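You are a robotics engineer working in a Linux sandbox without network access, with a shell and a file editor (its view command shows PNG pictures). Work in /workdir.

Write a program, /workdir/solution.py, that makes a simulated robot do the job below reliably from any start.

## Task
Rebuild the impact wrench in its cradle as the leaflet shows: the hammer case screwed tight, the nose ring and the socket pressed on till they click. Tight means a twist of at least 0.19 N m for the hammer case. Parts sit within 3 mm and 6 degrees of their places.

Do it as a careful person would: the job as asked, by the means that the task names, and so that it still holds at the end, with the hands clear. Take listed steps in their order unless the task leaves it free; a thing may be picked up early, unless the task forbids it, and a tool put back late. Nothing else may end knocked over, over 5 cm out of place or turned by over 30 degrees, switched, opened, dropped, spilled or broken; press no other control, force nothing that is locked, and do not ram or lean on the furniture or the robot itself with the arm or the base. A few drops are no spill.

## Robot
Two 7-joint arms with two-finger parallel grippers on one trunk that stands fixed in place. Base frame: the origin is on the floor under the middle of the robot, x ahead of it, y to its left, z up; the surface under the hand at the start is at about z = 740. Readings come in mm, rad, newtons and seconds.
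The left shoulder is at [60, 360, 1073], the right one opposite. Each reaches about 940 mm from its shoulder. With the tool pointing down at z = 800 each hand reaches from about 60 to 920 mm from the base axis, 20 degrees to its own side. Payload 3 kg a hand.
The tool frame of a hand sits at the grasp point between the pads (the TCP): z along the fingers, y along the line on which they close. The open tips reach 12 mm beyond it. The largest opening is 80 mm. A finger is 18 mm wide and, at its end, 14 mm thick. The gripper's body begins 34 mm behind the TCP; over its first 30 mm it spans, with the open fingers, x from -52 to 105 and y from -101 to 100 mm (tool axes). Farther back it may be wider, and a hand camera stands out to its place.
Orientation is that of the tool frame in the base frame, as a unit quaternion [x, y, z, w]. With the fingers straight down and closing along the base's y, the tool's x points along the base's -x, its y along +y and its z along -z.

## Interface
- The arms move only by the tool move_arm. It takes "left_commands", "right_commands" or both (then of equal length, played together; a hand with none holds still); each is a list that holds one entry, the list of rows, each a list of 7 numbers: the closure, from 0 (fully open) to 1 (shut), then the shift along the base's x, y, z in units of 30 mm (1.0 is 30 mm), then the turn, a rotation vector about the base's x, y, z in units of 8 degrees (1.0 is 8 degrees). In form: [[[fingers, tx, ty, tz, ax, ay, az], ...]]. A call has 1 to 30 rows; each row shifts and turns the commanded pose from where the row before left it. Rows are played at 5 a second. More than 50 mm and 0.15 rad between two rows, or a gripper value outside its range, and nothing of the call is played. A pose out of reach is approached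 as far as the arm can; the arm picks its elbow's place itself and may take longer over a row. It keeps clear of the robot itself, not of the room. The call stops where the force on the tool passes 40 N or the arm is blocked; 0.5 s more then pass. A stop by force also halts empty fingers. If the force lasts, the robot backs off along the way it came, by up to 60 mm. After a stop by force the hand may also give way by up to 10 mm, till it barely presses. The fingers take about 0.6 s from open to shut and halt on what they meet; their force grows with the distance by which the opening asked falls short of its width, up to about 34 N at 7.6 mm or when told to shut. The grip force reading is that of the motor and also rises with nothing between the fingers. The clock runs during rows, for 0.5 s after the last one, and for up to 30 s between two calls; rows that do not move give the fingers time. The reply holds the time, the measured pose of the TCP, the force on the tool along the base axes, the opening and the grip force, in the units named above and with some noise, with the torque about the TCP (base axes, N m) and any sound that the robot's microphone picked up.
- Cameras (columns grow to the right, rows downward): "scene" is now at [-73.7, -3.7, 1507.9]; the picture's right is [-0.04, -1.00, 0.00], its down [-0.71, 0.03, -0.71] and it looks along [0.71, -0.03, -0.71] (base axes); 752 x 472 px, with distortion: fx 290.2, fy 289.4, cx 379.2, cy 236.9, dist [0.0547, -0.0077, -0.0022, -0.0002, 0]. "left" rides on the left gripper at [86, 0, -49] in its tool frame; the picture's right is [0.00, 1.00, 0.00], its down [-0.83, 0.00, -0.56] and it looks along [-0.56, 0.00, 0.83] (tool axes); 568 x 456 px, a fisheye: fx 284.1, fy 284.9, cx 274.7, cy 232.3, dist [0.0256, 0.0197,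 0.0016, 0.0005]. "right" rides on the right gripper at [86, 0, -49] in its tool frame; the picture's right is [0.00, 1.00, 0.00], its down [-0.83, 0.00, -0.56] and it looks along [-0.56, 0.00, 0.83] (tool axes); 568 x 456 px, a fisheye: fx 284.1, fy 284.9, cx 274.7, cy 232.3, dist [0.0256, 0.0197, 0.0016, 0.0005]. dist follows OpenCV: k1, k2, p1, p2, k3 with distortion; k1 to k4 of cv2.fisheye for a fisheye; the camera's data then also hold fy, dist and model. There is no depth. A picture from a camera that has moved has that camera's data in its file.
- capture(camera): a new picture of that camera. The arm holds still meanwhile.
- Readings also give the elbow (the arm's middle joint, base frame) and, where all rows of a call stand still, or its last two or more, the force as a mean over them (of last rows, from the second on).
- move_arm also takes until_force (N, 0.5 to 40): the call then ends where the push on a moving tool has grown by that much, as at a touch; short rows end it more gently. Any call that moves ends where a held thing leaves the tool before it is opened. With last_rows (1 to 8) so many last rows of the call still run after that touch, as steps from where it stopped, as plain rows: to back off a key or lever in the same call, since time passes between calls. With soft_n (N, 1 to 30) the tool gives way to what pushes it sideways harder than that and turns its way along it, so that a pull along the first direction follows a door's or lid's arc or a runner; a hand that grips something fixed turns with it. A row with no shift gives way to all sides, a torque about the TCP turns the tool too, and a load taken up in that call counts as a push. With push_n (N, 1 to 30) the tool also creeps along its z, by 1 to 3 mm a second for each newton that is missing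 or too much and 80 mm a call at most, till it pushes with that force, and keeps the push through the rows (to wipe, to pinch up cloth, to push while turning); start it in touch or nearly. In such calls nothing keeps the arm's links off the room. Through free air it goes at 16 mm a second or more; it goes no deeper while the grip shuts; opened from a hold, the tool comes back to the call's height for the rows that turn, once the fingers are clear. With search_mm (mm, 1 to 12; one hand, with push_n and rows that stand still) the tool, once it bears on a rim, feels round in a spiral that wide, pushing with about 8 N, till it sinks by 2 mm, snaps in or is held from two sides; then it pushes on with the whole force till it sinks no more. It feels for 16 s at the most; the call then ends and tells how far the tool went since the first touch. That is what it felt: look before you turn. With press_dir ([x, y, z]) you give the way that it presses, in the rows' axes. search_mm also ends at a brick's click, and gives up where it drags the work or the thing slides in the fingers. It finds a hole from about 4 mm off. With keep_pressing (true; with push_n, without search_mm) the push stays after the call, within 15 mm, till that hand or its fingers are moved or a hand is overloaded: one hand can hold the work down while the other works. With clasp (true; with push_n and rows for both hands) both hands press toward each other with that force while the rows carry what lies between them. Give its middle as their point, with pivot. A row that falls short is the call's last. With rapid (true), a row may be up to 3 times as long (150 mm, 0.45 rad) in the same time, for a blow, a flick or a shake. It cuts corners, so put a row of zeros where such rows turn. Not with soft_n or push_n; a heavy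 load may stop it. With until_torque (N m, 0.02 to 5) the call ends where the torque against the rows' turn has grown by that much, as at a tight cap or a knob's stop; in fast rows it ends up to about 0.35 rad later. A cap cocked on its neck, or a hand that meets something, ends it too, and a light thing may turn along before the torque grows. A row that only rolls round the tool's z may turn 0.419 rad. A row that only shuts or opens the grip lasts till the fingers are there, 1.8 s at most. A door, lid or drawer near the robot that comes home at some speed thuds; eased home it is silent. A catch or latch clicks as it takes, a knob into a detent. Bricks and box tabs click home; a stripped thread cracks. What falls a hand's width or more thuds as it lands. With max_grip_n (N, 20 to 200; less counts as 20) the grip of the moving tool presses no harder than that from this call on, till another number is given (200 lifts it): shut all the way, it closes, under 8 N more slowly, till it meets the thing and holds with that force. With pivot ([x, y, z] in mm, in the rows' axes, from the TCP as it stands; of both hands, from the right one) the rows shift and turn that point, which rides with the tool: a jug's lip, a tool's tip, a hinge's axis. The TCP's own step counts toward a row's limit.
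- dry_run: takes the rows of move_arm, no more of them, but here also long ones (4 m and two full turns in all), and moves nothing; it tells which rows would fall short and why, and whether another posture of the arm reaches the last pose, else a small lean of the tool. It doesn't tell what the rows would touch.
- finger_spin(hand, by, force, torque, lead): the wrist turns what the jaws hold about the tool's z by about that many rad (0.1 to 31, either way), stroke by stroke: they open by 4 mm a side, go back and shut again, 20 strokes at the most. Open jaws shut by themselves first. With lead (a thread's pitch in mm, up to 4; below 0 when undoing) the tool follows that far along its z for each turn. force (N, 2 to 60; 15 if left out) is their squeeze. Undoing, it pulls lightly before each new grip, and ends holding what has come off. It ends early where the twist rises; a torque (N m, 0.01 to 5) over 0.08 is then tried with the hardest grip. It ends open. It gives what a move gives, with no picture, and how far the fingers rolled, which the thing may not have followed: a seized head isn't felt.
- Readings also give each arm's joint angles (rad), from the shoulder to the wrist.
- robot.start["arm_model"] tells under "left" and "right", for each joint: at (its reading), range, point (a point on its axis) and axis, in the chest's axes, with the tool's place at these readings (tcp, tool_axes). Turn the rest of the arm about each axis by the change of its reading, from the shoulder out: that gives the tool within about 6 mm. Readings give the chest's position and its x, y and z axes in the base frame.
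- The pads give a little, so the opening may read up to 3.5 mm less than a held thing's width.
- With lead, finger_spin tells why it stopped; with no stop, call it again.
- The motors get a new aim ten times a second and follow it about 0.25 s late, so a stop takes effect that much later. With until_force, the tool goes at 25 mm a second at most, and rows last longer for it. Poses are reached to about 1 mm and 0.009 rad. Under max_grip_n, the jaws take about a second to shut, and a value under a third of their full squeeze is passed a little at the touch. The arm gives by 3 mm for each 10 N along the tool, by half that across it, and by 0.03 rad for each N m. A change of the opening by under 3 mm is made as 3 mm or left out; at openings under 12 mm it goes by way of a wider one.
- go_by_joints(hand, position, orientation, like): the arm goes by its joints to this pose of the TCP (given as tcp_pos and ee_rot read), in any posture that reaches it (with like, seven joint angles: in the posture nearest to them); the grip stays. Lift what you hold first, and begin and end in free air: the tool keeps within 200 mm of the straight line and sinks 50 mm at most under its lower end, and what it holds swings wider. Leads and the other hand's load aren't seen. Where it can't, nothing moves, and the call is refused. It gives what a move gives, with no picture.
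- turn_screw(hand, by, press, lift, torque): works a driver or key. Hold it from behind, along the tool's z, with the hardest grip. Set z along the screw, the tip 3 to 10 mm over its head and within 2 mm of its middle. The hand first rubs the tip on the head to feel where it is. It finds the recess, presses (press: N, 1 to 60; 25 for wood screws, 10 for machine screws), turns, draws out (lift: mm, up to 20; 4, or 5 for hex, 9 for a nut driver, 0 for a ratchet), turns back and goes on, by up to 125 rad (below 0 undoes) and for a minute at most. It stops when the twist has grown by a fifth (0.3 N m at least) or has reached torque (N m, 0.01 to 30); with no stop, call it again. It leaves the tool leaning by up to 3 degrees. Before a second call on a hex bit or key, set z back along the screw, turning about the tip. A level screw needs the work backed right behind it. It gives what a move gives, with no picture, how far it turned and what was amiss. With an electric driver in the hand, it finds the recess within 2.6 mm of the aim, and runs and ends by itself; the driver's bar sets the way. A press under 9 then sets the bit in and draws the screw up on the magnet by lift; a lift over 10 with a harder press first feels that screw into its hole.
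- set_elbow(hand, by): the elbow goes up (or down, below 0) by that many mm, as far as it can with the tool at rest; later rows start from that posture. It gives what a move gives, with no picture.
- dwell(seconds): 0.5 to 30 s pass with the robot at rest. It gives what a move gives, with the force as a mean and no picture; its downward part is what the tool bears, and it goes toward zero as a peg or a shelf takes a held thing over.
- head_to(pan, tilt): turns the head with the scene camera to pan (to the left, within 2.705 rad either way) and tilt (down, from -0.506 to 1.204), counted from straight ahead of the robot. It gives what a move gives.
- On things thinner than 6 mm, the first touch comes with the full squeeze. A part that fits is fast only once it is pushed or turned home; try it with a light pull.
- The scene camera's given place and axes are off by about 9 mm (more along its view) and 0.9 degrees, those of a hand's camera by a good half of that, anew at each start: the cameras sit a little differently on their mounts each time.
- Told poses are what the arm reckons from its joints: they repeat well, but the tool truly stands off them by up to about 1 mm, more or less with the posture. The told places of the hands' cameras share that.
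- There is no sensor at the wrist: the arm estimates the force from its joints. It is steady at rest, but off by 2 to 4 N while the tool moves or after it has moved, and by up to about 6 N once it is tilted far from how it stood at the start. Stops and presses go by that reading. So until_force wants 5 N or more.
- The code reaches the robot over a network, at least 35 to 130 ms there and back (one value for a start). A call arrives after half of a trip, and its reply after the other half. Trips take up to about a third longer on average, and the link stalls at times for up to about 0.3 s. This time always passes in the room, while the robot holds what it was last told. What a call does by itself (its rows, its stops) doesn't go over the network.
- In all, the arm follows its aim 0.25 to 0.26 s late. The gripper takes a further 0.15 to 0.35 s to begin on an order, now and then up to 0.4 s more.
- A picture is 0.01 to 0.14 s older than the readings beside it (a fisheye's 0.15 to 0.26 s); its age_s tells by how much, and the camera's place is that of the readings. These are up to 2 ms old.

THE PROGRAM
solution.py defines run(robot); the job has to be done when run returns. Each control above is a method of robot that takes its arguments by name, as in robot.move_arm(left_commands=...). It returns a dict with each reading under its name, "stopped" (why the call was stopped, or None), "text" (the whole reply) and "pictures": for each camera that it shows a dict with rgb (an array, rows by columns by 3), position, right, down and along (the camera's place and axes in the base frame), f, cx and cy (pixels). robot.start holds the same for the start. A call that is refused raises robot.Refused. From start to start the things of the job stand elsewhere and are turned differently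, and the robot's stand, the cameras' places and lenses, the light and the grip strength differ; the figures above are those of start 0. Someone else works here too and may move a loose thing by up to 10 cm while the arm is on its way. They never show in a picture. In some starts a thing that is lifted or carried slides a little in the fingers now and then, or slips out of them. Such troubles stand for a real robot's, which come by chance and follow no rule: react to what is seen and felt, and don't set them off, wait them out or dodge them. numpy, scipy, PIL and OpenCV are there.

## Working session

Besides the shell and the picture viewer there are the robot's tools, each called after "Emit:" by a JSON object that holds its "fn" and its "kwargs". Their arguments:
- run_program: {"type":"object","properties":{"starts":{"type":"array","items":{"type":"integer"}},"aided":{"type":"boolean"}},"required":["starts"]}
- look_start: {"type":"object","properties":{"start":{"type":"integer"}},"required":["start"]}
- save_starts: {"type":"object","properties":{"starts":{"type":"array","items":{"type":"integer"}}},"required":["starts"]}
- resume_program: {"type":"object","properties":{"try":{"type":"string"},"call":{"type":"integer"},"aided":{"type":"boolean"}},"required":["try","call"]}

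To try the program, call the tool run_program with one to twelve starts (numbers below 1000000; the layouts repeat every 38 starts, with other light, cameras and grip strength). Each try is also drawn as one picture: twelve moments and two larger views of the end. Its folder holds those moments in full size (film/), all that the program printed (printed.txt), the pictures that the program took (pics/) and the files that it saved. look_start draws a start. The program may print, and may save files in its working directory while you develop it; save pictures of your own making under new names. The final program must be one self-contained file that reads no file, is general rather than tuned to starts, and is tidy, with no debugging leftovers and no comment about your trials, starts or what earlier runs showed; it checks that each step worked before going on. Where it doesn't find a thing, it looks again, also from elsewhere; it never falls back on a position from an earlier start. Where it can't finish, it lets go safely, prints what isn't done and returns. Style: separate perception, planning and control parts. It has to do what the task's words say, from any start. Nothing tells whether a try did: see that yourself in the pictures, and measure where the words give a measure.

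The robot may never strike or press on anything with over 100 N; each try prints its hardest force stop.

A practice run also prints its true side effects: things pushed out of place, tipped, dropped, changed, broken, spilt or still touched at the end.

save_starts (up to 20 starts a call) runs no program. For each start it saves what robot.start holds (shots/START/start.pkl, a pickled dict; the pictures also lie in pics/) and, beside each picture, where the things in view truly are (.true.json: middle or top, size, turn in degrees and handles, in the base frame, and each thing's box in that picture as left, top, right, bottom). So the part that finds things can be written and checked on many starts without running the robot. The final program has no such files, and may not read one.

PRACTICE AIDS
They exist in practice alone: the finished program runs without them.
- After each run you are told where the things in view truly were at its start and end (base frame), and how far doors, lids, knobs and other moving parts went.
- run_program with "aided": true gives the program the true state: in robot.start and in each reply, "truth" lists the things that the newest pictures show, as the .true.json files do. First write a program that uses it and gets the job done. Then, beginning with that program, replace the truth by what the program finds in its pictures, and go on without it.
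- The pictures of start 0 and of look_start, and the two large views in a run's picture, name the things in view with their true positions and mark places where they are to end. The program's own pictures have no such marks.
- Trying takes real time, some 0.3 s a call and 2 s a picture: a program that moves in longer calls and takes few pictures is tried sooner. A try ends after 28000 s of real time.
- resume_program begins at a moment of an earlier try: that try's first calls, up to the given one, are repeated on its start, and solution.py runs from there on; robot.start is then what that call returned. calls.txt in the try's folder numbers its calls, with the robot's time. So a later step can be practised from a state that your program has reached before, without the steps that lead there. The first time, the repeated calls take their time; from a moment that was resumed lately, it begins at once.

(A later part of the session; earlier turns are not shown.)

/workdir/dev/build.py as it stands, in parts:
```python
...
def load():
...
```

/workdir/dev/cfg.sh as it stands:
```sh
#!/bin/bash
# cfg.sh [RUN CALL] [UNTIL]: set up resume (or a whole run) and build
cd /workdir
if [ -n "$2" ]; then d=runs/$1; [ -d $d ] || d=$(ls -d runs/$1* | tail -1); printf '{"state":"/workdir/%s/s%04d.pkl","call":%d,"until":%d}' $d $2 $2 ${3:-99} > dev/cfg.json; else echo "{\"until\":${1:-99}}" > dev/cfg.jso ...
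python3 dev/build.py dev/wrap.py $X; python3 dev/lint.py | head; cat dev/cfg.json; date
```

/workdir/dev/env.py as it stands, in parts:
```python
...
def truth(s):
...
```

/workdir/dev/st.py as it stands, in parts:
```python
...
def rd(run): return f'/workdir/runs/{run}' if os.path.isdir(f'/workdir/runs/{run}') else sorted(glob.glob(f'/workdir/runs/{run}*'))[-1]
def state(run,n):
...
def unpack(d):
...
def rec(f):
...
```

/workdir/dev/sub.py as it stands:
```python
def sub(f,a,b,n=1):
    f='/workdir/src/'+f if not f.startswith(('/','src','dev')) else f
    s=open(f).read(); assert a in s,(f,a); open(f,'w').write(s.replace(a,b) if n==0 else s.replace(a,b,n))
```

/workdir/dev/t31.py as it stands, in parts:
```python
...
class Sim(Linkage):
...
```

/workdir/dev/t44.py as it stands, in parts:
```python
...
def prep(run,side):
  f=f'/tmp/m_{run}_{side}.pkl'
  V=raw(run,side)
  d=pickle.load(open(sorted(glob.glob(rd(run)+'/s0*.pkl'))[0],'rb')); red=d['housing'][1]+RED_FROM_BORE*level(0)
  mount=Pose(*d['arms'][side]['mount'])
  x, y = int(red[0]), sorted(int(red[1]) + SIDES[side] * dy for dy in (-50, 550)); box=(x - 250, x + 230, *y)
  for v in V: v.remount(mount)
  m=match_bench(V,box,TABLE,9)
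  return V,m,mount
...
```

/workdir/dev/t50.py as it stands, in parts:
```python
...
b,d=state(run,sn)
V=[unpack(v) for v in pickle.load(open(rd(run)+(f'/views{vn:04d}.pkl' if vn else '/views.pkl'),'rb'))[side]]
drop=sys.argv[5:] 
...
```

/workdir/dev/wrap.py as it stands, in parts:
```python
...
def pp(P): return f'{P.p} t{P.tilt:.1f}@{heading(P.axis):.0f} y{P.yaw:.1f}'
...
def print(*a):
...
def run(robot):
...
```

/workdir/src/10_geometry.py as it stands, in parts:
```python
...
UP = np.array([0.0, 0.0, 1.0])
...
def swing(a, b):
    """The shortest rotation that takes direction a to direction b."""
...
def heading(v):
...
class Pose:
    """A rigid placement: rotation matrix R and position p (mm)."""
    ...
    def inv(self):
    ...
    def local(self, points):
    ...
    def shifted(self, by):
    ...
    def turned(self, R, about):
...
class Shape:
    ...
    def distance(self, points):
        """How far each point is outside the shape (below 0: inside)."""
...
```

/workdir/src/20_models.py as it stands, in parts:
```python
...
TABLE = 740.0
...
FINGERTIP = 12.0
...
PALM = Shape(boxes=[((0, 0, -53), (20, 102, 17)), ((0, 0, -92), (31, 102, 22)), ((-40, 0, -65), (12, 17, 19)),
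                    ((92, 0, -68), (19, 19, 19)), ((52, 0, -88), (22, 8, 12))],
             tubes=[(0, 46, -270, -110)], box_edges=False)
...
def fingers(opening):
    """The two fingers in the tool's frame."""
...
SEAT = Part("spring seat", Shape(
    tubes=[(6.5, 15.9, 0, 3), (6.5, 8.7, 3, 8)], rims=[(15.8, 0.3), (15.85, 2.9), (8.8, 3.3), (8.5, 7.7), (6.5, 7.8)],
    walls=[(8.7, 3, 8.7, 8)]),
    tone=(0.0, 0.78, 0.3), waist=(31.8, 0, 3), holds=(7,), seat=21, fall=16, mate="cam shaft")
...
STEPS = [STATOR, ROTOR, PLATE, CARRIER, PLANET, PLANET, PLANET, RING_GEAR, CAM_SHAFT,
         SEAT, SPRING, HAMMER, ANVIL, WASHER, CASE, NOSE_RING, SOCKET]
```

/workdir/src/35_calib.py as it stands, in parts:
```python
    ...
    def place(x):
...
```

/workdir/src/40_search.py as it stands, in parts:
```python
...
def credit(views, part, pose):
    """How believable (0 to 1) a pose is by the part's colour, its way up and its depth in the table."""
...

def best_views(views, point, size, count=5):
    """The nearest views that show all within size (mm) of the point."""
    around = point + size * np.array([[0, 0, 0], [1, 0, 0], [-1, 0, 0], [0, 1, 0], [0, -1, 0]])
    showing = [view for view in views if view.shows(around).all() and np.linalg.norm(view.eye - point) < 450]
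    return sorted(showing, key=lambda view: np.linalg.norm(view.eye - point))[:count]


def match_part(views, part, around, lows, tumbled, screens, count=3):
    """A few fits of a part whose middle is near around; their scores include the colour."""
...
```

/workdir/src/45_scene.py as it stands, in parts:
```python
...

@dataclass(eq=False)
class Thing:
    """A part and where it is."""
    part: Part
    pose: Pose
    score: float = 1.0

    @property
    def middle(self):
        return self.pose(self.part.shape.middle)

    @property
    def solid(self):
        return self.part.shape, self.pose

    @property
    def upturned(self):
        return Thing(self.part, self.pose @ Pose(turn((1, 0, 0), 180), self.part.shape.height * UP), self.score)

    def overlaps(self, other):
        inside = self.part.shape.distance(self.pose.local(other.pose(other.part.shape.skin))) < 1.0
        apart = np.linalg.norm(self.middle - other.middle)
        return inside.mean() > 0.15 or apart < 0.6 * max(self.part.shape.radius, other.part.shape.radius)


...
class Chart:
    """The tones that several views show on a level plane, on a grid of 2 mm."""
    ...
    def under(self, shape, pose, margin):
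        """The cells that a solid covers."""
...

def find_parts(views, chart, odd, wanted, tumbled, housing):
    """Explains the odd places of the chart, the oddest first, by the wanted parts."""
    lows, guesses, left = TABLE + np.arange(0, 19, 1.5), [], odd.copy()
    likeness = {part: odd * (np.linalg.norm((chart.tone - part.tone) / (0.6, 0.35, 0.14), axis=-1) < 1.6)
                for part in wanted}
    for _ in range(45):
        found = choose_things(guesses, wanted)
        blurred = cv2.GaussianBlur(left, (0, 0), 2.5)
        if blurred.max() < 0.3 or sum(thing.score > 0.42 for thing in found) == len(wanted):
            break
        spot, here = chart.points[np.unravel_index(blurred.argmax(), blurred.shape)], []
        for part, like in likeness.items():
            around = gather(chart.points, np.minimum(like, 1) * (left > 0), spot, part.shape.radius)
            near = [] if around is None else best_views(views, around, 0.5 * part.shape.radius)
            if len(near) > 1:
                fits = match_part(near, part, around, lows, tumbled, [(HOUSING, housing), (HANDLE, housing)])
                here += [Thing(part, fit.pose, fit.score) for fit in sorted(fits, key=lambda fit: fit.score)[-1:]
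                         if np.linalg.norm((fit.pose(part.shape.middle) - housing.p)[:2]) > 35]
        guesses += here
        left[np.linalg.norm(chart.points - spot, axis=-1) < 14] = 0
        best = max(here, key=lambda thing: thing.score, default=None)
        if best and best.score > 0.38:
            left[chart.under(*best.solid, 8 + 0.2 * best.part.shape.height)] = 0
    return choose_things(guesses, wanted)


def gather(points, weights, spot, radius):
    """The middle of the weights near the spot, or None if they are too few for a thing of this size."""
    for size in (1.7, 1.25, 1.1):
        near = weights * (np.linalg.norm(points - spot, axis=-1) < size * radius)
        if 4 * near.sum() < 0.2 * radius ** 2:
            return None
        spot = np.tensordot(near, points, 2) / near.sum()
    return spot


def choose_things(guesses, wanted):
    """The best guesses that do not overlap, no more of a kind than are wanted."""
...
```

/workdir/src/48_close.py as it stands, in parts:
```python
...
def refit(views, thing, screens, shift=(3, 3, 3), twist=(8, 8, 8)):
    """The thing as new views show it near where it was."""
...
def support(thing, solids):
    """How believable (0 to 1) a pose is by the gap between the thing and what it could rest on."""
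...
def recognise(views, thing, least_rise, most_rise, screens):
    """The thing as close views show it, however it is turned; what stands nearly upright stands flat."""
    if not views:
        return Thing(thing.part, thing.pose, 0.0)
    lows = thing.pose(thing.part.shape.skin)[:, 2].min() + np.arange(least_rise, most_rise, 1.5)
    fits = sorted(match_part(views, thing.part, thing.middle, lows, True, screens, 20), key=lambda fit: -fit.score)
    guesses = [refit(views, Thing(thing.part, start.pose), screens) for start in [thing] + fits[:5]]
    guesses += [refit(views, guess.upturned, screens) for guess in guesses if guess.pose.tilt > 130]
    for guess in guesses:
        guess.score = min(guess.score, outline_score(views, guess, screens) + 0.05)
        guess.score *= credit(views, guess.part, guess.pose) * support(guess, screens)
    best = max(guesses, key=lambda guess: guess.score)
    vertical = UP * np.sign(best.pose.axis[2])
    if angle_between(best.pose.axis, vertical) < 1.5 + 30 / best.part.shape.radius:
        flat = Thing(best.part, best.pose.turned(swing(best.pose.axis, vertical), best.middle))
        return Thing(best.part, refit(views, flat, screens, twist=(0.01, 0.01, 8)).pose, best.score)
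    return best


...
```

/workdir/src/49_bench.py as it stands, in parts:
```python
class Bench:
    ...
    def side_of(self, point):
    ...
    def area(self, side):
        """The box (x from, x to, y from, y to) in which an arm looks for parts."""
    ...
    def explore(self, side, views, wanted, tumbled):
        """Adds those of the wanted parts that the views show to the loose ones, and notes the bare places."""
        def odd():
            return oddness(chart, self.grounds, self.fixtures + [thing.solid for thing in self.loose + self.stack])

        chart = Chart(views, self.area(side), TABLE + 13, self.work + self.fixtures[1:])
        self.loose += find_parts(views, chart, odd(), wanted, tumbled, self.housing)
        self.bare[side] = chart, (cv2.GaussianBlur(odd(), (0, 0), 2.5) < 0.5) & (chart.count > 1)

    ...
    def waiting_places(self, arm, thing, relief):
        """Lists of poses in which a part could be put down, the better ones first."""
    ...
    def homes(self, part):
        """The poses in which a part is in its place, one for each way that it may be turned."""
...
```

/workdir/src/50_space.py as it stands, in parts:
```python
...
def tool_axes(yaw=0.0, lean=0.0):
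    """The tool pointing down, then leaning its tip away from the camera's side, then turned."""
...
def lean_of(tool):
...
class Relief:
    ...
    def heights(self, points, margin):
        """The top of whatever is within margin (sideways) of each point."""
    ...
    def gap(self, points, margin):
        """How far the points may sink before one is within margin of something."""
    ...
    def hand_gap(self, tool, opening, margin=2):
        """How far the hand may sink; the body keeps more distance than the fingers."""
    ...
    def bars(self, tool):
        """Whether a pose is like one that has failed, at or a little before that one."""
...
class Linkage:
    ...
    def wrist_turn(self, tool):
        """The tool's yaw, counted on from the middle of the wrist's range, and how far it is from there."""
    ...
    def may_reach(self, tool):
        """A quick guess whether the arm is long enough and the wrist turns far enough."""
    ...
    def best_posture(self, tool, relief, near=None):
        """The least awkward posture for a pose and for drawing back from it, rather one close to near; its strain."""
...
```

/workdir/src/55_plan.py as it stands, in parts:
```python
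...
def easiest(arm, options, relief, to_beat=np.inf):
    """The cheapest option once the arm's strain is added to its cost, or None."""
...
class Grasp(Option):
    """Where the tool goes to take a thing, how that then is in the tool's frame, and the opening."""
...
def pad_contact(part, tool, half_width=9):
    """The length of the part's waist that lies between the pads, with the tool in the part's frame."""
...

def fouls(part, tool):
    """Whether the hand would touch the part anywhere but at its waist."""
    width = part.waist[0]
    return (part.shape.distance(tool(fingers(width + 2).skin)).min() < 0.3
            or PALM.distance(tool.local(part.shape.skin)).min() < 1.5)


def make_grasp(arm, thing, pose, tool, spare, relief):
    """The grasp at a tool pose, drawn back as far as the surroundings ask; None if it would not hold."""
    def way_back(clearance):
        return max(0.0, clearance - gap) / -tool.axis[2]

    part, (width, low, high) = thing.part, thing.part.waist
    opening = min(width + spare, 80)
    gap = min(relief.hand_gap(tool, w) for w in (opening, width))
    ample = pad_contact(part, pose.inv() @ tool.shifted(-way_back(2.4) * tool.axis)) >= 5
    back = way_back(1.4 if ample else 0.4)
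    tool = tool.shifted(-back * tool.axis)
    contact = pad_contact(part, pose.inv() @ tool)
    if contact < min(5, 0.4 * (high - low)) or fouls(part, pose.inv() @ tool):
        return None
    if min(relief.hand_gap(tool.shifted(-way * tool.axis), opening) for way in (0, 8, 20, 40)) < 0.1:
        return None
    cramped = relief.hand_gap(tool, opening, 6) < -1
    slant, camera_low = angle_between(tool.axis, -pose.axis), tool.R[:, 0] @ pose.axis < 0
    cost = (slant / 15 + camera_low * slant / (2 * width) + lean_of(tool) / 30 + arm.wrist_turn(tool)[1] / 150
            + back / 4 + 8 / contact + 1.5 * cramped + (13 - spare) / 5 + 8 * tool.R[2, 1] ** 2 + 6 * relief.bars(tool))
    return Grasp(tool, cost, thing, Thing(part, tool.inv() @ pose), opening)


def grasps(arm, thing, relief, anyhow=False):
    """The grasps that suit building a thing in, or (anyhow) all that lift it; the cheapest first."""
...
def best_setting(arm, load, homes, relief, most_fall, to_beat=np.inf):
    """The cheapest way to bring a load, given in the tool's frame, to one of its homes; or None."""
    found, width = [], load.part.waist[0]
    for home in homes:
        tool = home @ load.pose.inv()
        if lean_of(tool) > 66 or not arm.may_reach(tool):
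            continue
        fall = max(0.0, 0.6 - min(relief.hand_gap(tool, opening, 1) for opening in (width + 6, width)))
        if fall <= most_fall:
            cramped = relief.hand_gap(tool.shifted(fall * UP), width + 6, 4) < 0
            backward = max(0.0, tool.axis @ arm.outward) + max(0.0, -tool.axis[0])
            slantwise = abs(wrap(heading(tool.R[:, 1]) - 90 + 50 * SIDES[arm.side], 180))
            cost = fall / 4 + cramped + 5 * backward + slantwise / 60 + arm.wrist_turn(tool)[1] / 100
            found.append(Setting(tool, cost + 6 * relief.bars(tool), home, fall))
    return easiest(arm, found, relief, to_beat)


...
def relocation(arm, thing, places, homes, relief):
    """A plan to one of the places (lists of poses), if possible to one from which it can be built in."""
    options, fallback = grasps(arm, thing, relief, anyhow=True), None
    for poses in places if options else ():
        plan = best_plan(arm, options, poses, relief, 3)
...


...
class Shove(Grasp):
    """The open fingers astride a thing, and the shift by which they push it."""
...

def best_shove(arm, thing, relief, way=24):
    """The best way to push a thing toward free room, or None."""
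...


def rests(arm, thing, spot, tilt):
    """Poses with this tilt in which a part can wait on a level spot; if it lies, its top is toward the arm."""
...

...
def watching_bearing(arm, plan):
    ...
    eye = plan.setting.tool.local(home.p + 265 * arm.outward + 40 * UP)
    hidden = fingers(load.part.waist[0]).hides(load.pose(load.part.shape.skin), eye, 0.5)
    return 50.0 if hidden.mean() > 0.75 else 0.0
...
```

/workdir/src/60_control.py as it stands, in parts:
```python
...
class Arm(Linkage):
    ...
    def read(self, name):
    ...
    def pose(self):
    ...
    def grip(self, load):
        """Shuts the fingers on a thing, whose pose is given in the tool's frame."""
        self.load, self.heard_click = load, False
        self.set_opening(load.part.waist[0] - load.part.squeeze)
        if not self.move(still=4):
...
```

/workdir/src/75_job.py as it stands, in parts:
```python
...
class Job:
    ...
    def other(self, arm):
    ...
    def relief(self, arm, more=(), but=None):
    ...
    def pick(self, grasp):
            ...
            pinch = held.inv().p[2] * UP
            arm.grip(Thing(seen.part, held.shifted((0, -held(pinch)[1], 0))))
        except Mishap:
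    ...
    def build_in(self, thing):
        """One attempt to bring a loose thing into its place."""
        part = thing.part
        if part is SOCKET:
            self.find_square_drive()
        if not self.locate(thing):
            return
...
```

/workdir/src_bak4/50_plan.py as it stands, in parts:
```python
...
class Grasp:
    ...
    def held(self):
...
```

```bash
cd /workdir && python3 - <<'E'
import sys; sys.path.insert(0,'dev')
from sub import sub
s=open('src/45_scene.py').read()
a=s.index('def find_parts'); b=s.index('def gather')
s=s[:a]+'''def find_parts(views, chart, odd, wanted, tumbled, wrench):
    """The wanted parts at the odd places of the chart. Shiny ones may not show their own colours there."""
    def coloured(part):
        return np.minimum(odd, 1) * (np.linalg.norm((chart.tone - part.tone) / (0.6, 0.35, 0.14), axis=-1) < 1.6)

    def stark(_):
        return np.clip(odd - 1.2, 0, 1)

    def doubtful():
        return Counter(wanted) - Counter(thing.part for thing in choose_things(guesses, wanted) if thing.score > 0.42)

    guesses = []
    for likeness in (coloured, stark):
        weights, left = {part: likeness(part) for part in doubtful()}, odd.copy()
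        for thing in choose_things(guesses, wanted):
            left[chart.under(*thing.solid, 8) & (thing.score > 0.42)] = 0
        for _ in range(45):
            blurred = cv2.GaussianBlur(left, (0, 0), 2.5)
            if blurred.max() < 0.3 or not doubtful():
                break
            spot, here = chart.points[np.unravel_index(blurred.argmax(), blurred.shape)], []
            for part, weight in weights.items():
                around = gather(chart.points, weight * (left > 0), spot, part.shape.radius)
                here += [] if around is None else guess_part(views, part, around, tumbled, wrench)
            guesses += here
            left[np.linalg.norm(chart.points - spot, axis=-1) < 14] = 0
            best = max(here, key=lambda thing: thing.score, default=None)
            if best and best.score > 0.38:
                left[chart.under(*best.solid, 8 + 0.2 * best.part.shape.height)] = 0
    return choose_things(guesses, wanted)


def guess_part(views, part, around, tumbled, wrench):
    """A list of the best fit, if there is one, of a part that lies around a point beside the wrench (solids)."""
    near, lows = best_views(views, around, 0.5 * part.shape.radius), TABLE + np.arange(0, 19, 1.5)
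    fits = match_part(near, part, around, lows, tumbled, wrench) if len(near) > 1 else []
    things = [Thing(part, fit.pose, fit.score * apart(part, fit.pose, wrench)) for fit in fits]
    return [thing for thing in sorted(things, key=lambda thing: thing.score)[-1:]
            if np.linalg.norm((thing.middle - wrench[0][1].p)[:2]) > 35]


'''+s[b:]
open('src/45_scene.py','w').write(s)
sub('40_search.py','''def best_views(''','''def apart(part, pose, solids):
    """How believable (0 to 1) a pose is by how much of the part would be inside these solids."""
    points = pose(part.shape.skin)
    inside = np.any([shape.distance(place.local(points)) < -1.5 for shape, place in solids], 0)
    return float(np.clip(2 - 10 * inside.mean(), 0.3, 1))


def best_views(''')
sub('48_close.py','''guess.score *= credit(views, guess.part, guess.pose) * support(guess, screens)''','''guess.score *= credit(views, part, guess.pose) * support(guess, screens) * apart(part, guess.pose, screens)''')
sub('48_close.py','''    lows = thing.pose(thing.part.shape.skin)[:, 2].min() + np.arange(least_rise, most_rise, 1.5)
    fits = sorted(match_part(views, thing.part, thing.middle, lows, True, screens, 20), key=lambda fit: -fit.score)
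    guesses = [refit(views, Thing(thing.part, start.pose), screens) for start in [thing] + fits[:5]]''','''    part = thing.part
    lows = thing.pose(part.shape.skin)[:, 2].min() + np.arange(least_rise, most_rise, 1.5)
    fits = sorted(match_part(views, part, thing.middle, lows, True, screens, 20), key=lambda fit: -fit.score)
    guesses = [refit(views, Thing(part, start.pose), screens) for start in [thing] + fits[:5]]''')
sub('48_close.py','''< 1.5 + 30 / best.part.shape.radius:
        flat = Thing(best.part, best.pose.turned(swing(best.pose.axis, vertical), best.middle))
        return Thing(best.part, refit(''','''< 1.5 + 30 / part.shape.radius:
        flat = Thing(part, best.pose.turned(swing(best.pose.axis, vertical), best.middle))
        return Thing(part, refit(''')
sub('49_bench.py','''        chart = Chart(views, self.area(side), TABLE + 13, self.work + self.fixtures[1:])
        self.loose += find_parts(views, chart, odd(), wanted, tumbled, self.housing)''','''        chart = Chart(views, self.area(side), TABLE + 13, self.work + self.fixtures[1:])
        self.loose += find_parts(views, chart, odd(), wanted, tumbled, self.work + self.fixtures[1:2])''')
sub('45_scene.py','''        apart = np.linalg.norm(self.middle - other.middle)
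        return inside.mean() > 0.15 or apart <''','''        between = np.linalg.norm(self.middle - other.middle)
        return inside.mean() > 0.15 or between <''')
E
cat dev/env.py; dev/cfg.sh; cd dev; time python3 t50.py 033_start31 404 428 right | tail -12| cut -c1-200; time python3 t50.py 033_start29 312 338 right "hammer case" | tail -8 | cut -c1-200
```

```text
import sys; sys.path.insert(0,'/workdir/dev')
import build,pickle,json,time,glob,os
S=build.load(); globals().update({k:v for k,v in S.__dict__.items() if not k.startswith('__')})
np.set_printoptions(precision=2,suppress=True,linewidth=170)
def mkview(d,mount=None): return View(d['pic'],d[d['cam']+'_gripper_width'],mount or NOMINAL_MOUNT)
def tile(v,c,s,pts=None,n=280,gamma=.65,color=(0,255,0),up=None):
    c=np.array(c,float); z=unit(c-v.eye); x=unit(np.cross(z,UP if up is None else up)); y=np.cross(z,x)
    a=np.linspace(-s,s,n); uv=v.project(c+a[None,:,None]*x+a[:,None,None]*y)
    im=(255*(sample(v.rgb,uv,cv2.INTER_CUBIC)[...,::-1]/255.)**gamma).astype(np.uint8).copy()
    if pts is not None and len(pts):
        d=pts-v.eye; d=d*(np.linalg.norm(c-v.eye)/(d@z))[:,None]; q=(np.c_[d@x,d@y]/s+1)/2*(n-1)
        for p in q: cv2.circle(im,(int(p[0]*8),int(p[1]*8)),6,color,-1,cv2.LINE_AA,3)
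    return im
def sheet(tiles,cols,name='a'):
    tiles=list(tiles)
    while len(tiles)%cols: tiles.append(tiles[0]*0)
    cv2.imwrite(f'/workdir/pics/{name}.png',np.vstack([np.hstack(tiles[i:i+cols]) for i in range(0,len(tiles),cols)]))
def truth(s):
    seen={}
    for c in ['scene','left','right']:
        for t in json.load(open(f'/workdir/shots/{s%38}/pics/000_{c}.true.json'))['things']: seen[(t['name'],tuple(t['centre']))]=t
    return list(seen.values())
attr? self DIRECTIONS 738
attr? self DIRECTIONS 751
attr? seen append 845
attr? self SIZE 1410
attr? self SIZE 1417
attr? self BELLY 1505
attr? self DIRECTIONS 751
attr? self CORNER 1417
attr? self DIRECTIONS 739
{"until":99}
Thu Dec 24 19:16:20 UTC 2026
  try socket [756. -82. 753.] []
  try socket [808. -82. 753.] []
  try socket [653. -83. 753.] []
  try socket [669. -84. 753.] []
  try socket [841. -82. 753.] []
  try socket [ 477. -414.  753.] []
  try socket [775. -82. 753.] []
  try socket [ 932. -508.  753.] []
  try socket [ 965. -493.  753.] []
  try socket [ 980. -466.  753.] []
  try socket [ 691. -343.  753.] [(array([ 686., -336.,  768.]), 1, np.float64(0.75), 1.0), (array([ 686., -336.,  768.]), 179, np.float64(0.64), 1.0), (array([ 687., -337.,  768.]), 7, np.float64(0.5
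[('socket', array([ 686., -336.,  768.]), np.float64(0.75))]
  try hammer case [ 551. -505.  753.] []
  try hammer case [ 805. -117.  753.] [(array([ 785., -138.,  777.]), 112, np.float64(0.16), 1.0), (array([ 784., -137.,  784.]), 69, np.float64(0.14), 1.0), (array([ 802., -126.,  792.]), 69, np.floa
  try hammer case [ 946. -499.  753.] []
  try hammer case [ 949. -496.  753.] []
  try hammer case [ 949. -494.  753.] []
  try hammer case [ 942. -501.  753.] []
  try hammer case [ 792. -222.  753.] [(array([ 777., -216.,  796.]), 0, np.float64(0.56), 1.0), (array([ 777., -216.,  787.]), 177, np.float64(0.23), 1.0), (array([ 776., -220.,  795.]), 11, np.float
[('nose ring', array([ 775., -310.,  755.]), 0.73), ('socket', array([ 798., -400.,  754.]), 0.63), ('hammer case', array([ 777., -216.,  796.]), np.float64(0.56))]
real	0m6.958s
user	0m6.866s
sys	0m0.425s

real	0m22.696s
user	0m25.555s
sys	0m0.503s
```

```bash
cd /workdir/dev && cat build.py; nproc; cat > t53.py <<'E'
# initial survey, compare with what the run found
from st import *
import re
from multiprocessing import Pool
def one(run):
    fs=sorted(glob.glob(run+'/s0*.pkl'))
    if not fs or not os.path.exists(run+'/views.pkl'): return ''
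    n=int(fs[0][-8:-4]); b,d=state(run[14:],n); old=list(b.loose); b.loose=[]
    V={k:[unpack(v) for v in W] for k,W in pickle.load(open(run+'/views.pkl','rb')).items()}
    t=time.time(); k=STEPS.index(SEAT)
    b.explore('left',V['left'],STEPS[:k],False); b.explore('right',V['right'],STEPS[k:],False)
    out=f'{run[14:]} {time.time()-t:.0f}s n={len(b.loose)}'
    D=lambda t:f'{t.part.name} {t.middle.round()} t{t.pose.tilt:.0f} s{t.score:.2f}'
    for t in b.loose:
        if not any(o.part is t.part and np.linalg.norm(o.middle-t.middle)<3 for o in old): out+='\n   new '+D(t)
    for t in old:
        if not any(o.part is t.part and np.linalg.norm(o.middle-t.middle)<3 for o in b.loose): out+='\n   old '+D(t)
    return out
runs=sorted(r for p in sys.argv[1:] for r in glob.glob(f'/workdir/runs/{p}*'))
with Pool(4) as p:
    for o in p.imap(one,runs): o and print(o,flush=True)
E
OMP_NUM_THREADS=1 OPENBLAS_NUM_THREADS=1 timeout 570 python3 t53.py 033 032 030
```

```text
import glob,sys
def text(extra=()):
    return '\n\n'.join(open(f).read() for f in sorted(glob.glob('/workdir/src/*.py'))+list(extra))
def load():
    import types
    m=types.ModuleType('sol'); sys.modules['sol']=m
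    for f in sorted(glob.glob('/workdir/src/*.py')): exec(compile(open(f).read(),f,'exec'),m.__dict__)
    return m
if __name__=='__main__':
    open('/workdir/solution.py','w').write(text(sys.argv[1:]))
2
030_start1 118s n=17
030_start10 64s n=17
   new hammer case [ 814. -185.  778.] t92 s0.57
   old hammer case [ 816. -167.  779.] t87 s0.43
030_start11 55s n=17
030_start12 55s n=17
030_start13 81s n=17
030_start27 56s n=17
030_start6 71s n=17
   new hammer case [ 834. -219.  773.] t87 s0.43
   old hammer case [ 834. -220.  776.] t81 s0.61
030_start9 200s n=17
   new anvil [ 692. -260.  770.] t2 s0.50
   old anvil [ 575. -389.  763.] t23 s0.37
032_start10 49s n=17
032_start14 200s n=17
   new cam shaft [737. 196. 774.] t0 s0.70
   new anvil [ 842. -174.  760.] t1 s0.40
   old cam shaft [737. 192. 771.] t13 s0.40
   old anvil [ 577. -254.  762.] t25 s0.37
032_start15 51s n=17
032_start16 51s n=17
032_start17 47s n=17
032_start19 58s n=17
032_start20 125s n=17
   new hammer case [ 838. -220.  776.] t82 s0.57
   old hammer case [ 841. -218.  772.] t87 s0.39
032_start21 122s n=17
   new planet gear [786. 240. 758.] t1 s0.68
032_start27 108s n=17
032_start3 133s n=17
033_start20 112s n=17
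   new hammer case [ 837. -220.  776.] t82 s0.58
   old hammer case [ 837. -221.  773.] t88 s0.39
033_start22 62s n=17
033_start23 62s n=17
033_start24 59s n=17
033_start25 53s n=17
033_start26 63s n=17
033_start28 40s n=17
```

```bash
cd /workdir/dev && python3 - <<'E'
from st import *
for s in (9,14,21):
    print(s,[(t['name'],t['centre']) for t in truth(s) if 'anvil' in t['name'] or 'washer' in t['name'] or 'planet g' in t['name'] or 'case' in t['name']])
E
grep -n "anvil" ../runs/030_start9/log.txt | head -12
```

```text
9 [('brass planet gear', [775.0, 235.0, 758.0]), ('brass planet gear', [785.0, 195.0, 758.0]), ('brass planet gear', [775.0, 157.0, 758.0]), ('winged anvil', [694.0, -260.0, 771.0]), ('white thrust washer', [697.0, -362.0, 758.0]), ('hammer case', [749.0, -235.0, 774.0])]
14 [('brass planet gear', [775.0, 335.0, 758.0]), ('brass planet gear', [785.0, 295.0, 758.0]), ('brass planet gear', [775.0, 257.0, 758.0]), ('winged anvil', [843.0, -174.0, 761.0]), ('white thrust washer', [697.0, -262.0, 758.0]), ('hammer case', [768.0, -202.0, 778.0])]
21 [('brass planet gear', [783.0, 317.0, 758.0]), ('brass planet gear', [794.0, 277.0, 758.0]), ('brass planet gear', [786.0, 239.0, 758.0]), ('winged anvil', [735.0, -192.0, 770.0]), ('white thrust washer', [697.0, -262.0, 758.0]), ('hammer case', [911.0, -201.0, 769.0])]
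31:  found anvil [ 575. -389.  763.] t23 s0.37
343:STEP 12 anvil call 284 t=652s cpu=156
346:  rec anvil [ 582.68 -387.6   741.84] t19.4@-172 y178.3 s0.25
347:STEP 12 anvil call 288 t=658s cpu=157
363:  SEARCH right ['anvil']
365:  found anvil [ 693. -261.  770.] t1 s0.44
366:STEP 12 anvil call 314 t=689s cpu=165
369:  rec anvil [ 692.11 -260.49  749.31] t0.0@111 y166.4 s0.41
372:  reach_f anvil [ 692.11 -260.75  749.31] t0.0@110 y166.4 s0.36
378:  held anvil [ 663.63 -101.13  897.78] t1.5@114 y-89.1 s0.59
386:  seated anvil [ 663.26 -100.33  871.56] t0.3@124 y-88.2 s0.61
514:  drive anvil [ 663.6  -100.28  871.67] t0.3@129 y-92.9 s0.50
```

```bash
cd /workdir && cat src/00_head.py && grep -n "waist\[0\]" src/*.py && python3 - <<'E'
import sys; sys.path.insert(0,'dev')
from sub import sub
sub('45_scene.py','''    """A part and where it is."""
    part: Part
    pose: Pose
    score: float = 1.0
''','''    """A part and where it is. If it is held, then that is in the tool's frame, and width is the gap of the fingers."""
    part: Part
    pose: Pose
    score: float = 1.0
    width: float = None

    def __post_init__(self):
        self.width = self.width or self.part.waist[0]
''')
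sub('55_plan.py','''def fouls(part, tool):
    """Whether the hand would touch the part anywhere but at its waist."""
    width = part.waist[0]
    return (part.shape.distance(tool(fingers(width + 2).skin)).min() < 0.3
            or PALM.distance(tool.local(part.shape.skin)).min() < 1.5)
''','''def fouls(load):
    """Whether the hand would touch a load anywhere but with its pads."""
    shape, pose = load.solid
    return (shape.distance(pose.local(fingers(load.width + 2).skin)).min() < 0.3
            or PALM.distance(pose(shape.skin)).min() < 1.5)


def blocked(tool, opening, relief):
    """Whether the hand would touch something at a pose or on its way there."""
    return min(relief.hand_gap(tool.shifted(-way * tool.axis), opening) for way in (0, 8, 20, 40)) < 0.1
''')
sub('55_plan.py','''    contact = pad_contact(part, pose.inv() @ tool)
    if contact < min(5, 0.4 * (high - low)) or fouls(part, pose.inv() @ tool):
        return None
    if min(relief.hand_gap(tool.shifted(-way * tool.axis), opening) for way in (0, 8, 20, 40)) < 0.1:
        return None
''','''    load, contact = Thing(part, tool.inv() @ pose), pad_contact(part, pose.inv() @ tool)
    if contact < min(5, 0.4 * (high - low)) or fouls(load) or blocked(tool, opening, relief):
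        return None
''')
sub('55_plan.py','''    return Grasp(tool, cost, thing, Thing(part, tool.inv() @ pose), opening)
''','''    return Grasp(tool, cost, thing, load, opening)
''')
sub('55_plan.py','''@dataclass
class Setting(Option):''','''def makeshift_grasp(arm, thing, tool, relief):
    """The grasp at a tool pose, wherever the pads meet the thing; None if they would not pinch it squarely."""
    points = tool.local(thing.pose(thing.part.shape.skin))
    points = points[(np.abs(points[:, 0]) < 9) & (points[:, 2] > -7) & (points[:, 2] < FINGERTIP)]
    if not len(points):
        return None
    one, other = (points[across > across.max() - 0.4].mean(0) for across in (points[:, 1], -points[:, 1]))
    (x, y, z), width = (one + other) / 2, round(np.ptp(points[:, 1]))
    if np.hypot(*(one - other)[::2]) > 3 or abs(y) > 3 or np.hypot(x, z - 2) > 7 or not 6 < width < 70:
        return None
    tool = tool.shifted(y * tool.R[:, 1])
    load = Thing(thing.part, tool.inv() @ thing.pose, width=width)
    if not arm.may_reach(tool) or fouls(load) or any(blocked(tool, width + spare, relief) for spare in (0, 10)):
        return None
    cost = (6 + lean_of(tool) / 30 + arm.wrist_turn(tool)[1] / 150 + np.linalg.norm(load.middle) / 6
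            + (relief.hand_gap(tool, width + 10, 5) < 1) + 6 * relief.bars(tool))
    return Grasp(tool, cost, thing, load, width + 10)


def makeshift_grasps(arm, thing, relief):
    """Grasps across any stretch of a thing, or on its two ends, that only serve to move it."""
    holds = np.arange(thing.part.shape.height / 2 % 6, thing.part.shape.height, 6)
    tools = [Pose(tool_axes(heading(thing.pose.axis) + yaw, lean), thing.pose(hold * UP))
             for yaw, lean, hold in product(range(0, 360, 30), range(-60, 61, 15), holds)]
    found = [makeshift_grasp(arm, thing, tool.shifted(-back * tool.axis), relief)
             for tool, back in product(tools, (0, 4, 8))]
    return list(filter(None, found))


@dataclass
class Setting(Option):''')
sub('55_plan.py','found, width = [], load.part.waist[0]','found, width = [], load.width')
sub('55_plan.py','''    options, fallback = grasps(arm, thing, relief, anyhow=True), None
''','''    options = grasps(arm, thing, relief, anyhow=True) + makeshift_grasps(arm, thing, relief)
    options, fallback = sorted(options, key=lambda grasp: grasp.cost), None
''')
sub('55_plan.py','fingers(load.part.waist[0]).hides','fingers(load.width).hides')
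sub('60_control.py','load.part.waist[0]','load.width',0)
sub('75_job.py','arm.grip(Thing(seen.part, held.shifted((0, -held(pinch)[1], 0))))','arm.grip(Thing(seen.part, held.shifted((0, -held(pinch)[1], 0)), width=grasp.load.width))')
E
cat > dev/t54.py <<'E'
from t31 import *
run,n=sys.argv[1],int(sys.argv[2])
b,d=state(run,n); part=b.next_part; th=next(t for t in b.loose if t.part is part); arm=Sim(b.side_of(th.middle))
if len(sys.argv)>3:
    r=rec(f'{rd(run)}/v{int(sys.argv[3]):04d}_rec.pkl'); th.pose=r['thing'].pose
print(th.middle,pp(th.pose))
rel=b.relief(but=th); t=time.time(); G=sorted(makeshift_grasps(arm,th,rel),key=lambda g:g.cost); print(len(G),time.time()-t)
for g in G[:12]: print(f'{g.cost:.1f} w{g.load.width} lean {lean_of(g.tool):.0f}',g.tool.p,g.tool.axis,f'yaw {arm.wrist_turn(g.tool)[0]:.0f}',arm.best_posture(g.tool,rel)[1])
p=relocation(arm,th,b.waiting_places(arm,th,b.relief()),b.homes(part),rel); print(p and (p.cost,p.grasp.load.width,pp(p.grasp.tool),pp(p.setting.home),pp(p.setting.tool)),time.time()-t)
E
cd dev; python3 t54.py 033_start26 70; python3 t54.py 033_start24 455
```

```text
"""Rebuilds the impact wrench in its cradle, step by step as its leaflet shows."""

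from collections import Counter
from contextlib import suppress
from dataclasses import dataclass
from functools import cached_property, lru_cache
from itertools import combinations, product

import cv2
import numpy as np
from numpy.lib.stride_tricks import sliding_window_view
from scipy.optimize import least_squares
from scipy.spatial.distance import cdist
from scipy.spatial.transform import Rotation
src/55_plan.py:45:    width = part.waist[0]
src/55_plan.py:95:    found, width = [], load.part.waist[0]
src/55_plan.py:233:    hidden = fingers(load.part.waist[0]).hides(load.pose(load.part.shape.skin), eye, 0.5)
src/60_control.py:147:        self.set_opening(load.part.waist[0] - load.part.squeeze)
src/60_control.py:153:        if self.load and not -5 < self.opening - self.load.part.waist[0] < 2:
src/60_control.py:159:        self.open_to(self.load.part.waist[0] + 6)
src/75_job.py:269:        arm, opening, start = self.worker, CASE.waist[0] + 10, home.shifted(CASE_RISE * UP)
[881.34 292.27 753.9 ] [849.36 291.37 754.66] t91.4@2 y2.2
1 0.4861319065093994
9.3 w25 lean 15 [885.27 292.38 761.48] [ 0.26  0.01 -0.97] yaw 2 0.0004550735348757935
(np.float64(12.104172651019784), 25, '[885.27 292.38 761.48] t165.0@2 y1.6', '[766.98 485.17 752.4 ] t90.0@-122 y-121.4', '[748.07 454.84 760.08] t163.6@-122 y-121.9') 1.4986581802368164
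[662.86 -55.69 768.04] [644.99 -49.29 768.79] t92.3@-20 y-19.6
0 0.4276313781738281
None 1.0459280014038086
```

```bash
cd /workdir/dev && python3 t51.py 033_start26 70; python3 t51.py 033_start24 455; cat > t55.py <<'E'
from t31 import *
run,n=sys.argv[1],int(sys.argv[2])
b,d=state(run,n); part=b.next_part; th=next(t for t in b.loose if t.part is part); arm=Sim(b.side_of(th.middle))
rel=b.relief(but=th)
def dbg(arm, thing, tool, relief):
    points = tool.local(thing.pose(thing.part.shape.skin))
    points = points[(np.abs(points[:, 0]) < 9) & (points[:, 2] > -7) & (points[:, 2] < FINGERTIP)]
    if not len(points): return None
    one, other = (points[across > across.max() - 0.4].mean(0) for across in (points[:, 1], -points[:, 1]))
    (x, y, z), width = (one + other) / 2, round(np.ptp(points[:, 1]))
    if np.hypot(*(one - other)[::2]) > 3 or abs(y) > 3 or np.hypot(x, z - 2) > 7 or not 6 < width < 70: return None
    tool = tool.shifted(y * tool.R[:, 1])
    load = Thing(thing.part, tool.inv() @ thing.pose, width=width)
    if arm.may_reach(tool) and not fouls(load): R.append((min(relief.gap(tool(fingers(width+10).skin),2), relief.gap(tool(PALM.coarse_skin),7)-3),width,tool.p,tool.axis,-tool.R[:,0],round(relief.gap(tool(fingers(width+10).skin),2),1),round(relief.gap(tool(PALM.coarse_skin),7)-3,1)))
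R=[]; S.makeshift_grasp=dbg; makeshift_grasps(arm,th,rel); print(len(R))
for r in sorted(R,key=lambda r:-r[0])[:14]: print(*r[1:])
E
python3 t55.py 033_start26 70; python3 t55.py 033_start24 455
```

```text
[881.34 292.27 753.9 ] [849.36 291.37 754.66] t91.4@2 y2.2 leaflet [917.43 103.95 740.  ] t60.0@-178 y2.0
0
[[  0  12   0   0   0   0   0  21  46  71  97 125 151]
 [  9  12   0   0   0   0   0  23  48  72 100 127 151]
 [  9   0   0   0   0   0   0  23  49  76 102 127 153]
 [  9   0   0   0   0   0   0  25  53  79 102 128 156]
 [  9   0   0   0   0   0   0  26  54  81 104 132 158]
 [  0   0   0   0   0   0   2  30  56  81 109 133 158]
 [  0   0   0   0   0   0   0   0   0   0   0   0   0]
 [  0   0   0   0   0   0   0   0   0   0   0   0   0]
 [  0   0   0   0   0   0   0   0   0   0   0   0   0]]
[662.86 -55.69 768.04] [644.99 -49.29 768.79] t92.3@-20 y-19.6 leaflet [952.87 107.39 740.  ] t60.0@172 y-8.0
0
[[  0   0   0   0   0   9   9   9   9   9   9   9   9]
 [  0   0   0   0   0   0   0   0   0   0   0   0   0]
 [  0   0   0   0   0   0   0   0   0   0   0   0   0]
 [  0   0   0   0   0   0   0   0   0   0   0   0   0]
 [  0  10  10  10  10  10  10  10  10  10  10  10  10]
 [  0  10  10  33 159 142  33  10  10  10  10  10  10]
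 [  0  10  33 160 175 159 142 116 110 110  81  81  81]
 [  0  10  10  33  10  33  10  10  10  10  10  10  10]
 [  0  10  10  10  10  10  10   0   0   0   0   0   0]]
158
25 [885.27 292.38 761.48] [ 0.26  0.01 -0.97] [0.97 0.03 0.26] 7.6 3.6
25 [886.3  292.41 757.62] [ 0.26  0.01 -0.97] [0.97 0.03 0.26] 3.7 1.5
25 [887.34 292.44 753.75] [ 0.26  0.01 -0.97] [0.97 0.03 0.26] -0.2 -1.9
25 [861.28 291.69 762.06] [ 0.26  0.01 -0.97] [0.97 0.03 0.26] 8.1 -3.4
25 [861.28 291.69 762.06] [ 0.26  0.01 -0.97] [-0.97 -0.03 -0.26] 8.1 -3.4
10 [901.33 292.83 760.25] [ 0.5   0.01 -0.87] [-0.87 -0.02 -0.5 ] 2.8 -4.9
25 [859.35 291.64 761.26] [ 0.5   0.01 -0.87] [0.87 0.02 0.5 ] 6.4 -5.2
25 [859.35 291.64 761.26] [ 0.5   0.01 -0.87] [-0.87 -0.02 -0.5 ] 6.4 -5.2
25 [867.28 291.87 761.91] [ 0.26  0.01 -0.97] [0.97 0.03 0.26] 8.0 -6.1
25 [873.28 292.04 761.77] [ 0.26  0.01 -0.97] [0.97 0.03 0.26] 7.8 -6.2
25 [856.32 291.56 758.34] [ 0.26  0.01 -0.97] [0.97 0.03 0.26] 4.4 -6.3
25 [856.32 291.56 758.34] [ 0.26  0.01 -0.97] [-0.97 -0.03 -0.26] 4.4 -6.3
25 [879.27 292.21 761.62] [ 0.26  0.01 -0.97] [0.97 0.03 0.26] 7.7 -6.4
25 [867.28 291.87 761.91] [ 0.26  0.01 -0.97] [-0.97 -0.03 -0.26] 8.0 -7.0
276
27 [680.77 -62.1  771.19] [-0.24  0.09 -0.97] [ 0.91 -0.33 -0.26] -101.7 -92.4
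27 [680.77 -62.1  771.19] [-0.24  0.09 -0.97] [-0.91  0.33  0.26] -101.7 -92.4
27 [681.68 -62.42 770.79] [-0.47  0.17 -0.87] [ 0.82 -0.29 -0.5 ] -106.4 -73.2
27 [681.68 -62.42 770.79] [-0.47  0.17 -0.87] [-0.82  0.29  0.5 ] -106.4 -73.2
27 [679.8  -61.75 767.32] [-0.24  0.09 -0.97] [ 0.91 -0.33 -0.26] -113.3 -96.3
27 [679.8  -61.75 767.32] [-0.24  0.09 -0.97] [-0.91  0.33  0.26] -113.3 -96.3
27 [679.8  -61.75 771.32] [ 0.  0. -1.] [ 0.94 -0.34 -0.  ] -114.2 -110.9
27 [679.8  -61.75 771.32] [ 0.  0. -1.] [-0.94  0.34 -0.  ] -114.2 -110.9
27 [677.92 -61.08 774.49] [-0.47  0.17 -0.87] [ 0.82 -0.29 -0.5 ] -115.5 -69.6
27 [677.92 -61.08 774.49] [-0.47  0.17 -0.87] [-0.82  0.29  0.5 ] -115.5 -69.6
27 [676.1  -60.43 775.29] [-0.24  0.09 -0.97] [ 0.91 -0.33 -0.26] -117.2 -90.9
27 [676.1  -60.43 775.29] [-0.24  0.09 -0.97] [-0.91  0.33  0.26] -117.2 -90.9
27 [679.8  -61.75 767.32] [ 0.  0. -1.] [ 0.94 -0.34 -0.  ] -118.2 -114.9
27 [679.8  -61.75 767.32] [ 0.  0. -1.] [-0.94  0.34 -0.  ] -118.2 -114.9
```

```bash
cd /workdir/dev && sed -i 's/across.max() - 0.4/across.max() - 1.5/' ../src/55_plan.py t55.py && python3 t54.py 033_start26 70; python3 t54.py 033_start24 455;  python3 t55.py 033_start24 455
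```

```text
[881.34 292.27 753.9 ] [849.36 291.37 754.66] t91.4@2 y2.2
1 0.5017211437225342
9.3 w25 lean 15 [885.27 292.37 761.48] [ 0.26  0.01 -0.97] yaw 2 0.0004550575849275585
(np.float64(12.104177926973797), 25, '[885.27 292.37 761.48] t165.0@2 y1.6', '[766.98 485.17 752.4 ] t90.0@-122 y-121.4', '[748.07 454.84 760.08] t163.6@-122 y-121.9') 1.541255235671997
[662.86 -55.69 768.04] [644.99 -49.29 768.79] t92.3@-20 y-19.6
1 0.5470657348632812
9.6 w46 lean 60 [663.56 -59.08 770.04] [-0.16  0.85 -0.5 ] yaw -80 0.18322795599910935
(np.float64(16.351715969610396), 46, '[663.56 -59.08 770.04] t120.0@100 y-79.7', '[ 724.19 -180.61  762.19] t90.0@-165 y-164.8', '[ 703.41 -183.15  764.26] t121.1@-46 y131.6') 1.6631672382354736
364
46 [663.56 -59.08 770.04] [-0.16  0.85 -0.5 ] [ 0.09 -0.49 -0.87] 6.5 5.0
46 [662.94 -55.67 768.04] [-0.16  0.85 -0.5 ] [ 0.09 -0.49 -0.87] 4.5 3.0
46 [663.65 -59.61 774.96] [-0.09  0.49 -0.87] [-0.16  0.85  0.5 ] 10.4 -13.5
46 [663.95 -61.24 773.69] [-0.13  0.7  -0.71] [-0.13  0.7   0.71] 9.1 -21.9
39 [661.19 -61.1  773.69] [ 0.24  0.67 -0.71] [0.24 0.67 0.71] 9.1 -21.9
46 [663.45 -58.46 770.86] [-0.13  0.7  -0.71] [-0.13  0.7   0.71] 6.3 -24.8
46 [662.94 -55.67 768.04] [-0.13  0.7  -0.71] [-0.13  0.7   0.71] 3.5 -27.6
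39 [662.75 -55.65 768.04] [ 0.24  0.67 -0.71] [0.24 0.67 0.71] -7.0 -27.6
46 [663.95 -61.24 773.69] [-0.13  0.7  -0.71] [ 0.13 -0.7  -0.71] 9.1 -30.1
46 [663.45 -58.46 770.86] [-0.13  0.7  -0.71] [ 0.13 -0.7  -0.71] 6.3 -34.3
46 [662.94 -55.67 768.04] [-0.13  0.7  -0.71] [ 0.13 -0.7  -0.71] 3.5 -41.0
39 [661.79 -59.55 774.96] [ 0.17  0.47 -0.87] [0.29 0.82 0.5 ] 10.4 -44.4
46 [663.3  -57.64 771.5 ] [-0.09  0.49 -0.87] [-0.16  0.85  0.5 ] 6.9 -47.9
39 [660.69 -62.27 772.04] [ 0.29  0.82 -0.5 ] [0.17 0.47 0.87] 8.5 -51.4
```

```bash
cd /workdir && python3 - <<'E'
import sys; sys.path.insert(0,'dev')
from sub import sub
s=open('src/55_plan.py').read()
a=s.index('def makeshift_grasps'); b=s.index('@dataclass\nclass Setting')
s=s[:a]+'''def makeshift_grasps(arm, thing, relief):
    """Grasps across any stretch of a thing, or on its two ends, that only serve to move it."""
    axis, height = thing.pose.axis, thing.part.shape.height
    turns = [tool_axes(heading(axis) + yaw, lean) for yaw, lean in product(range(0, 360, 30), range(-60, 61, 6))]
    found = [makeshift_grasp(arm, thing, Pose(R, thing.pose(hold * UP) - back * R[:, 2]), relief)
             for R, hold, back in product(turns, np.arange(height / 2 % 6, height, 6), (0, 4, 8))
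             if not 0.12 < abs(R[:, 1] @ axis) < 0.99]
    return list(filter(None, found))


'''+s[b:]
a=s.index('def best_shove'); b=s.index('def rests')
s=s[:a]+'''def shoves(arm, thing, tool, relief, way=24):
    """The ways to push a thing sideways with the fingers astride it at a tool pose."""
    points = thing.pose(thing.part.shape.skin)
    x, y, z = tool.local(points).T
    bite = FINGERTIP - z[np.abs(x) < 9].min(initial=FINGERTIP)
    opening = round(2 * np.abs(y[np.abs(x) < 12]).max(initial=0) + 7)
    load = Thing(thing.part, tool.inv() @ thing.pose, width=opening - 2)
    if opening > 80 or bite < 3 or not arm.may_reach(tool) or blocked(tool, opening, relief) or fouls(load):
        return
    for shift in (way * tool.R[:, 1], -way * tool.R[:, 1]):
        if relief.gap(points + shift, 2) > -2.5 and not any(blocked(tool.shifted(shift / n), opening, relief) for n in (1, 2)):
            crowded = np.mean(relief.heights(points + shift, 25) > points[:, 2].min() + 3)
            cost = 3 * crowded + 4 / bite + np.linalg.norm(load.middle) / 30 + lean_of(tool) / 60
            yield Shove(tool, cost + arm.wrist_turn(tool)[1] / 300 + relief.bars(tool), thing, load, opening, shift)


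def best_shove(arm, thing, relief):
    """The best way to push a thing toward free room, or None."""
    places = [thing.pose(hold * thing.part.shape.height * UP) + rise * UP
              for hold, rise in product((0.25, 0.5, 0.75), (0, 4, 8, 12, 17))]
    tools = [Pose(tool_axes(yaw, lean), place)
             for yaw, lean, place in product(range(0, 360, 15), range(-45, 61, 15), places)]
    return easiest(arm, [shove for tool in tools for shove in shoves(arm, thing, tool, relief)], relief)


'''+s[b:]
open('src/55_plan.py','w').write(s)
E
cat >> dev/t54.py <<'E'
t=time.time(); s=best_shove(arm,th,rel); print('shove',s and (s.cost,pp(s.tool),s.opening,s.shift),time.time()-t)
E
cd dev; python3 t54.py 033_start26 70; python3 t54.py 033_start24 455; grep -l "shove (" ../runs/*/log.txt
```

```text
[881.34 292.27 753.9 ] [849.36 291.37 754.66] t91.4@2 y2.2
2 0.7036900520324707
9.8 w10 lean 18 [896.86 292.72 761.07] [ 0.31  0.01 -0.95] yaw 2 0.1392353256280299
10.8 w10 lean 18 [898.09 292.75 757.27] [ 0.31  0.01 -0.95] yaw 2 inf
(np.float64(12.904743109821665), 10, '[896.86 292.72 761.07] t162.0@2 y1.6', '[766.98 485.17 752.4 ] t90.0@-122 y-121.4', '[741.94 444.99 759.95] t160.6@-122 y-121.9') 1.93271803855896
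shove (np.float64(1.550690486350896), '[881.34 292.27 757.9 ] t165.0@15 y15.0', 37, array([-6.21, 23.18,  0.  ])) 0.9254400730133057
[662.86 -55.69 768.04] [644.99 -49.29 768.79] t92.3@-20 y-19.6
0 0.7860231399536133
None 1.7481012344360352
shove (np.float64(2.781418925838819), '[671.8  -58.89 767.66] t150.0@90 y90.0', 70, array([-24.,   0.,   0.])) 1.6981439590454102
../runs/029_start4/log.txt
../runs/029_start5/log.txt
../runs/032_start14/log.txt
../runs/033_start30/log.txt
```

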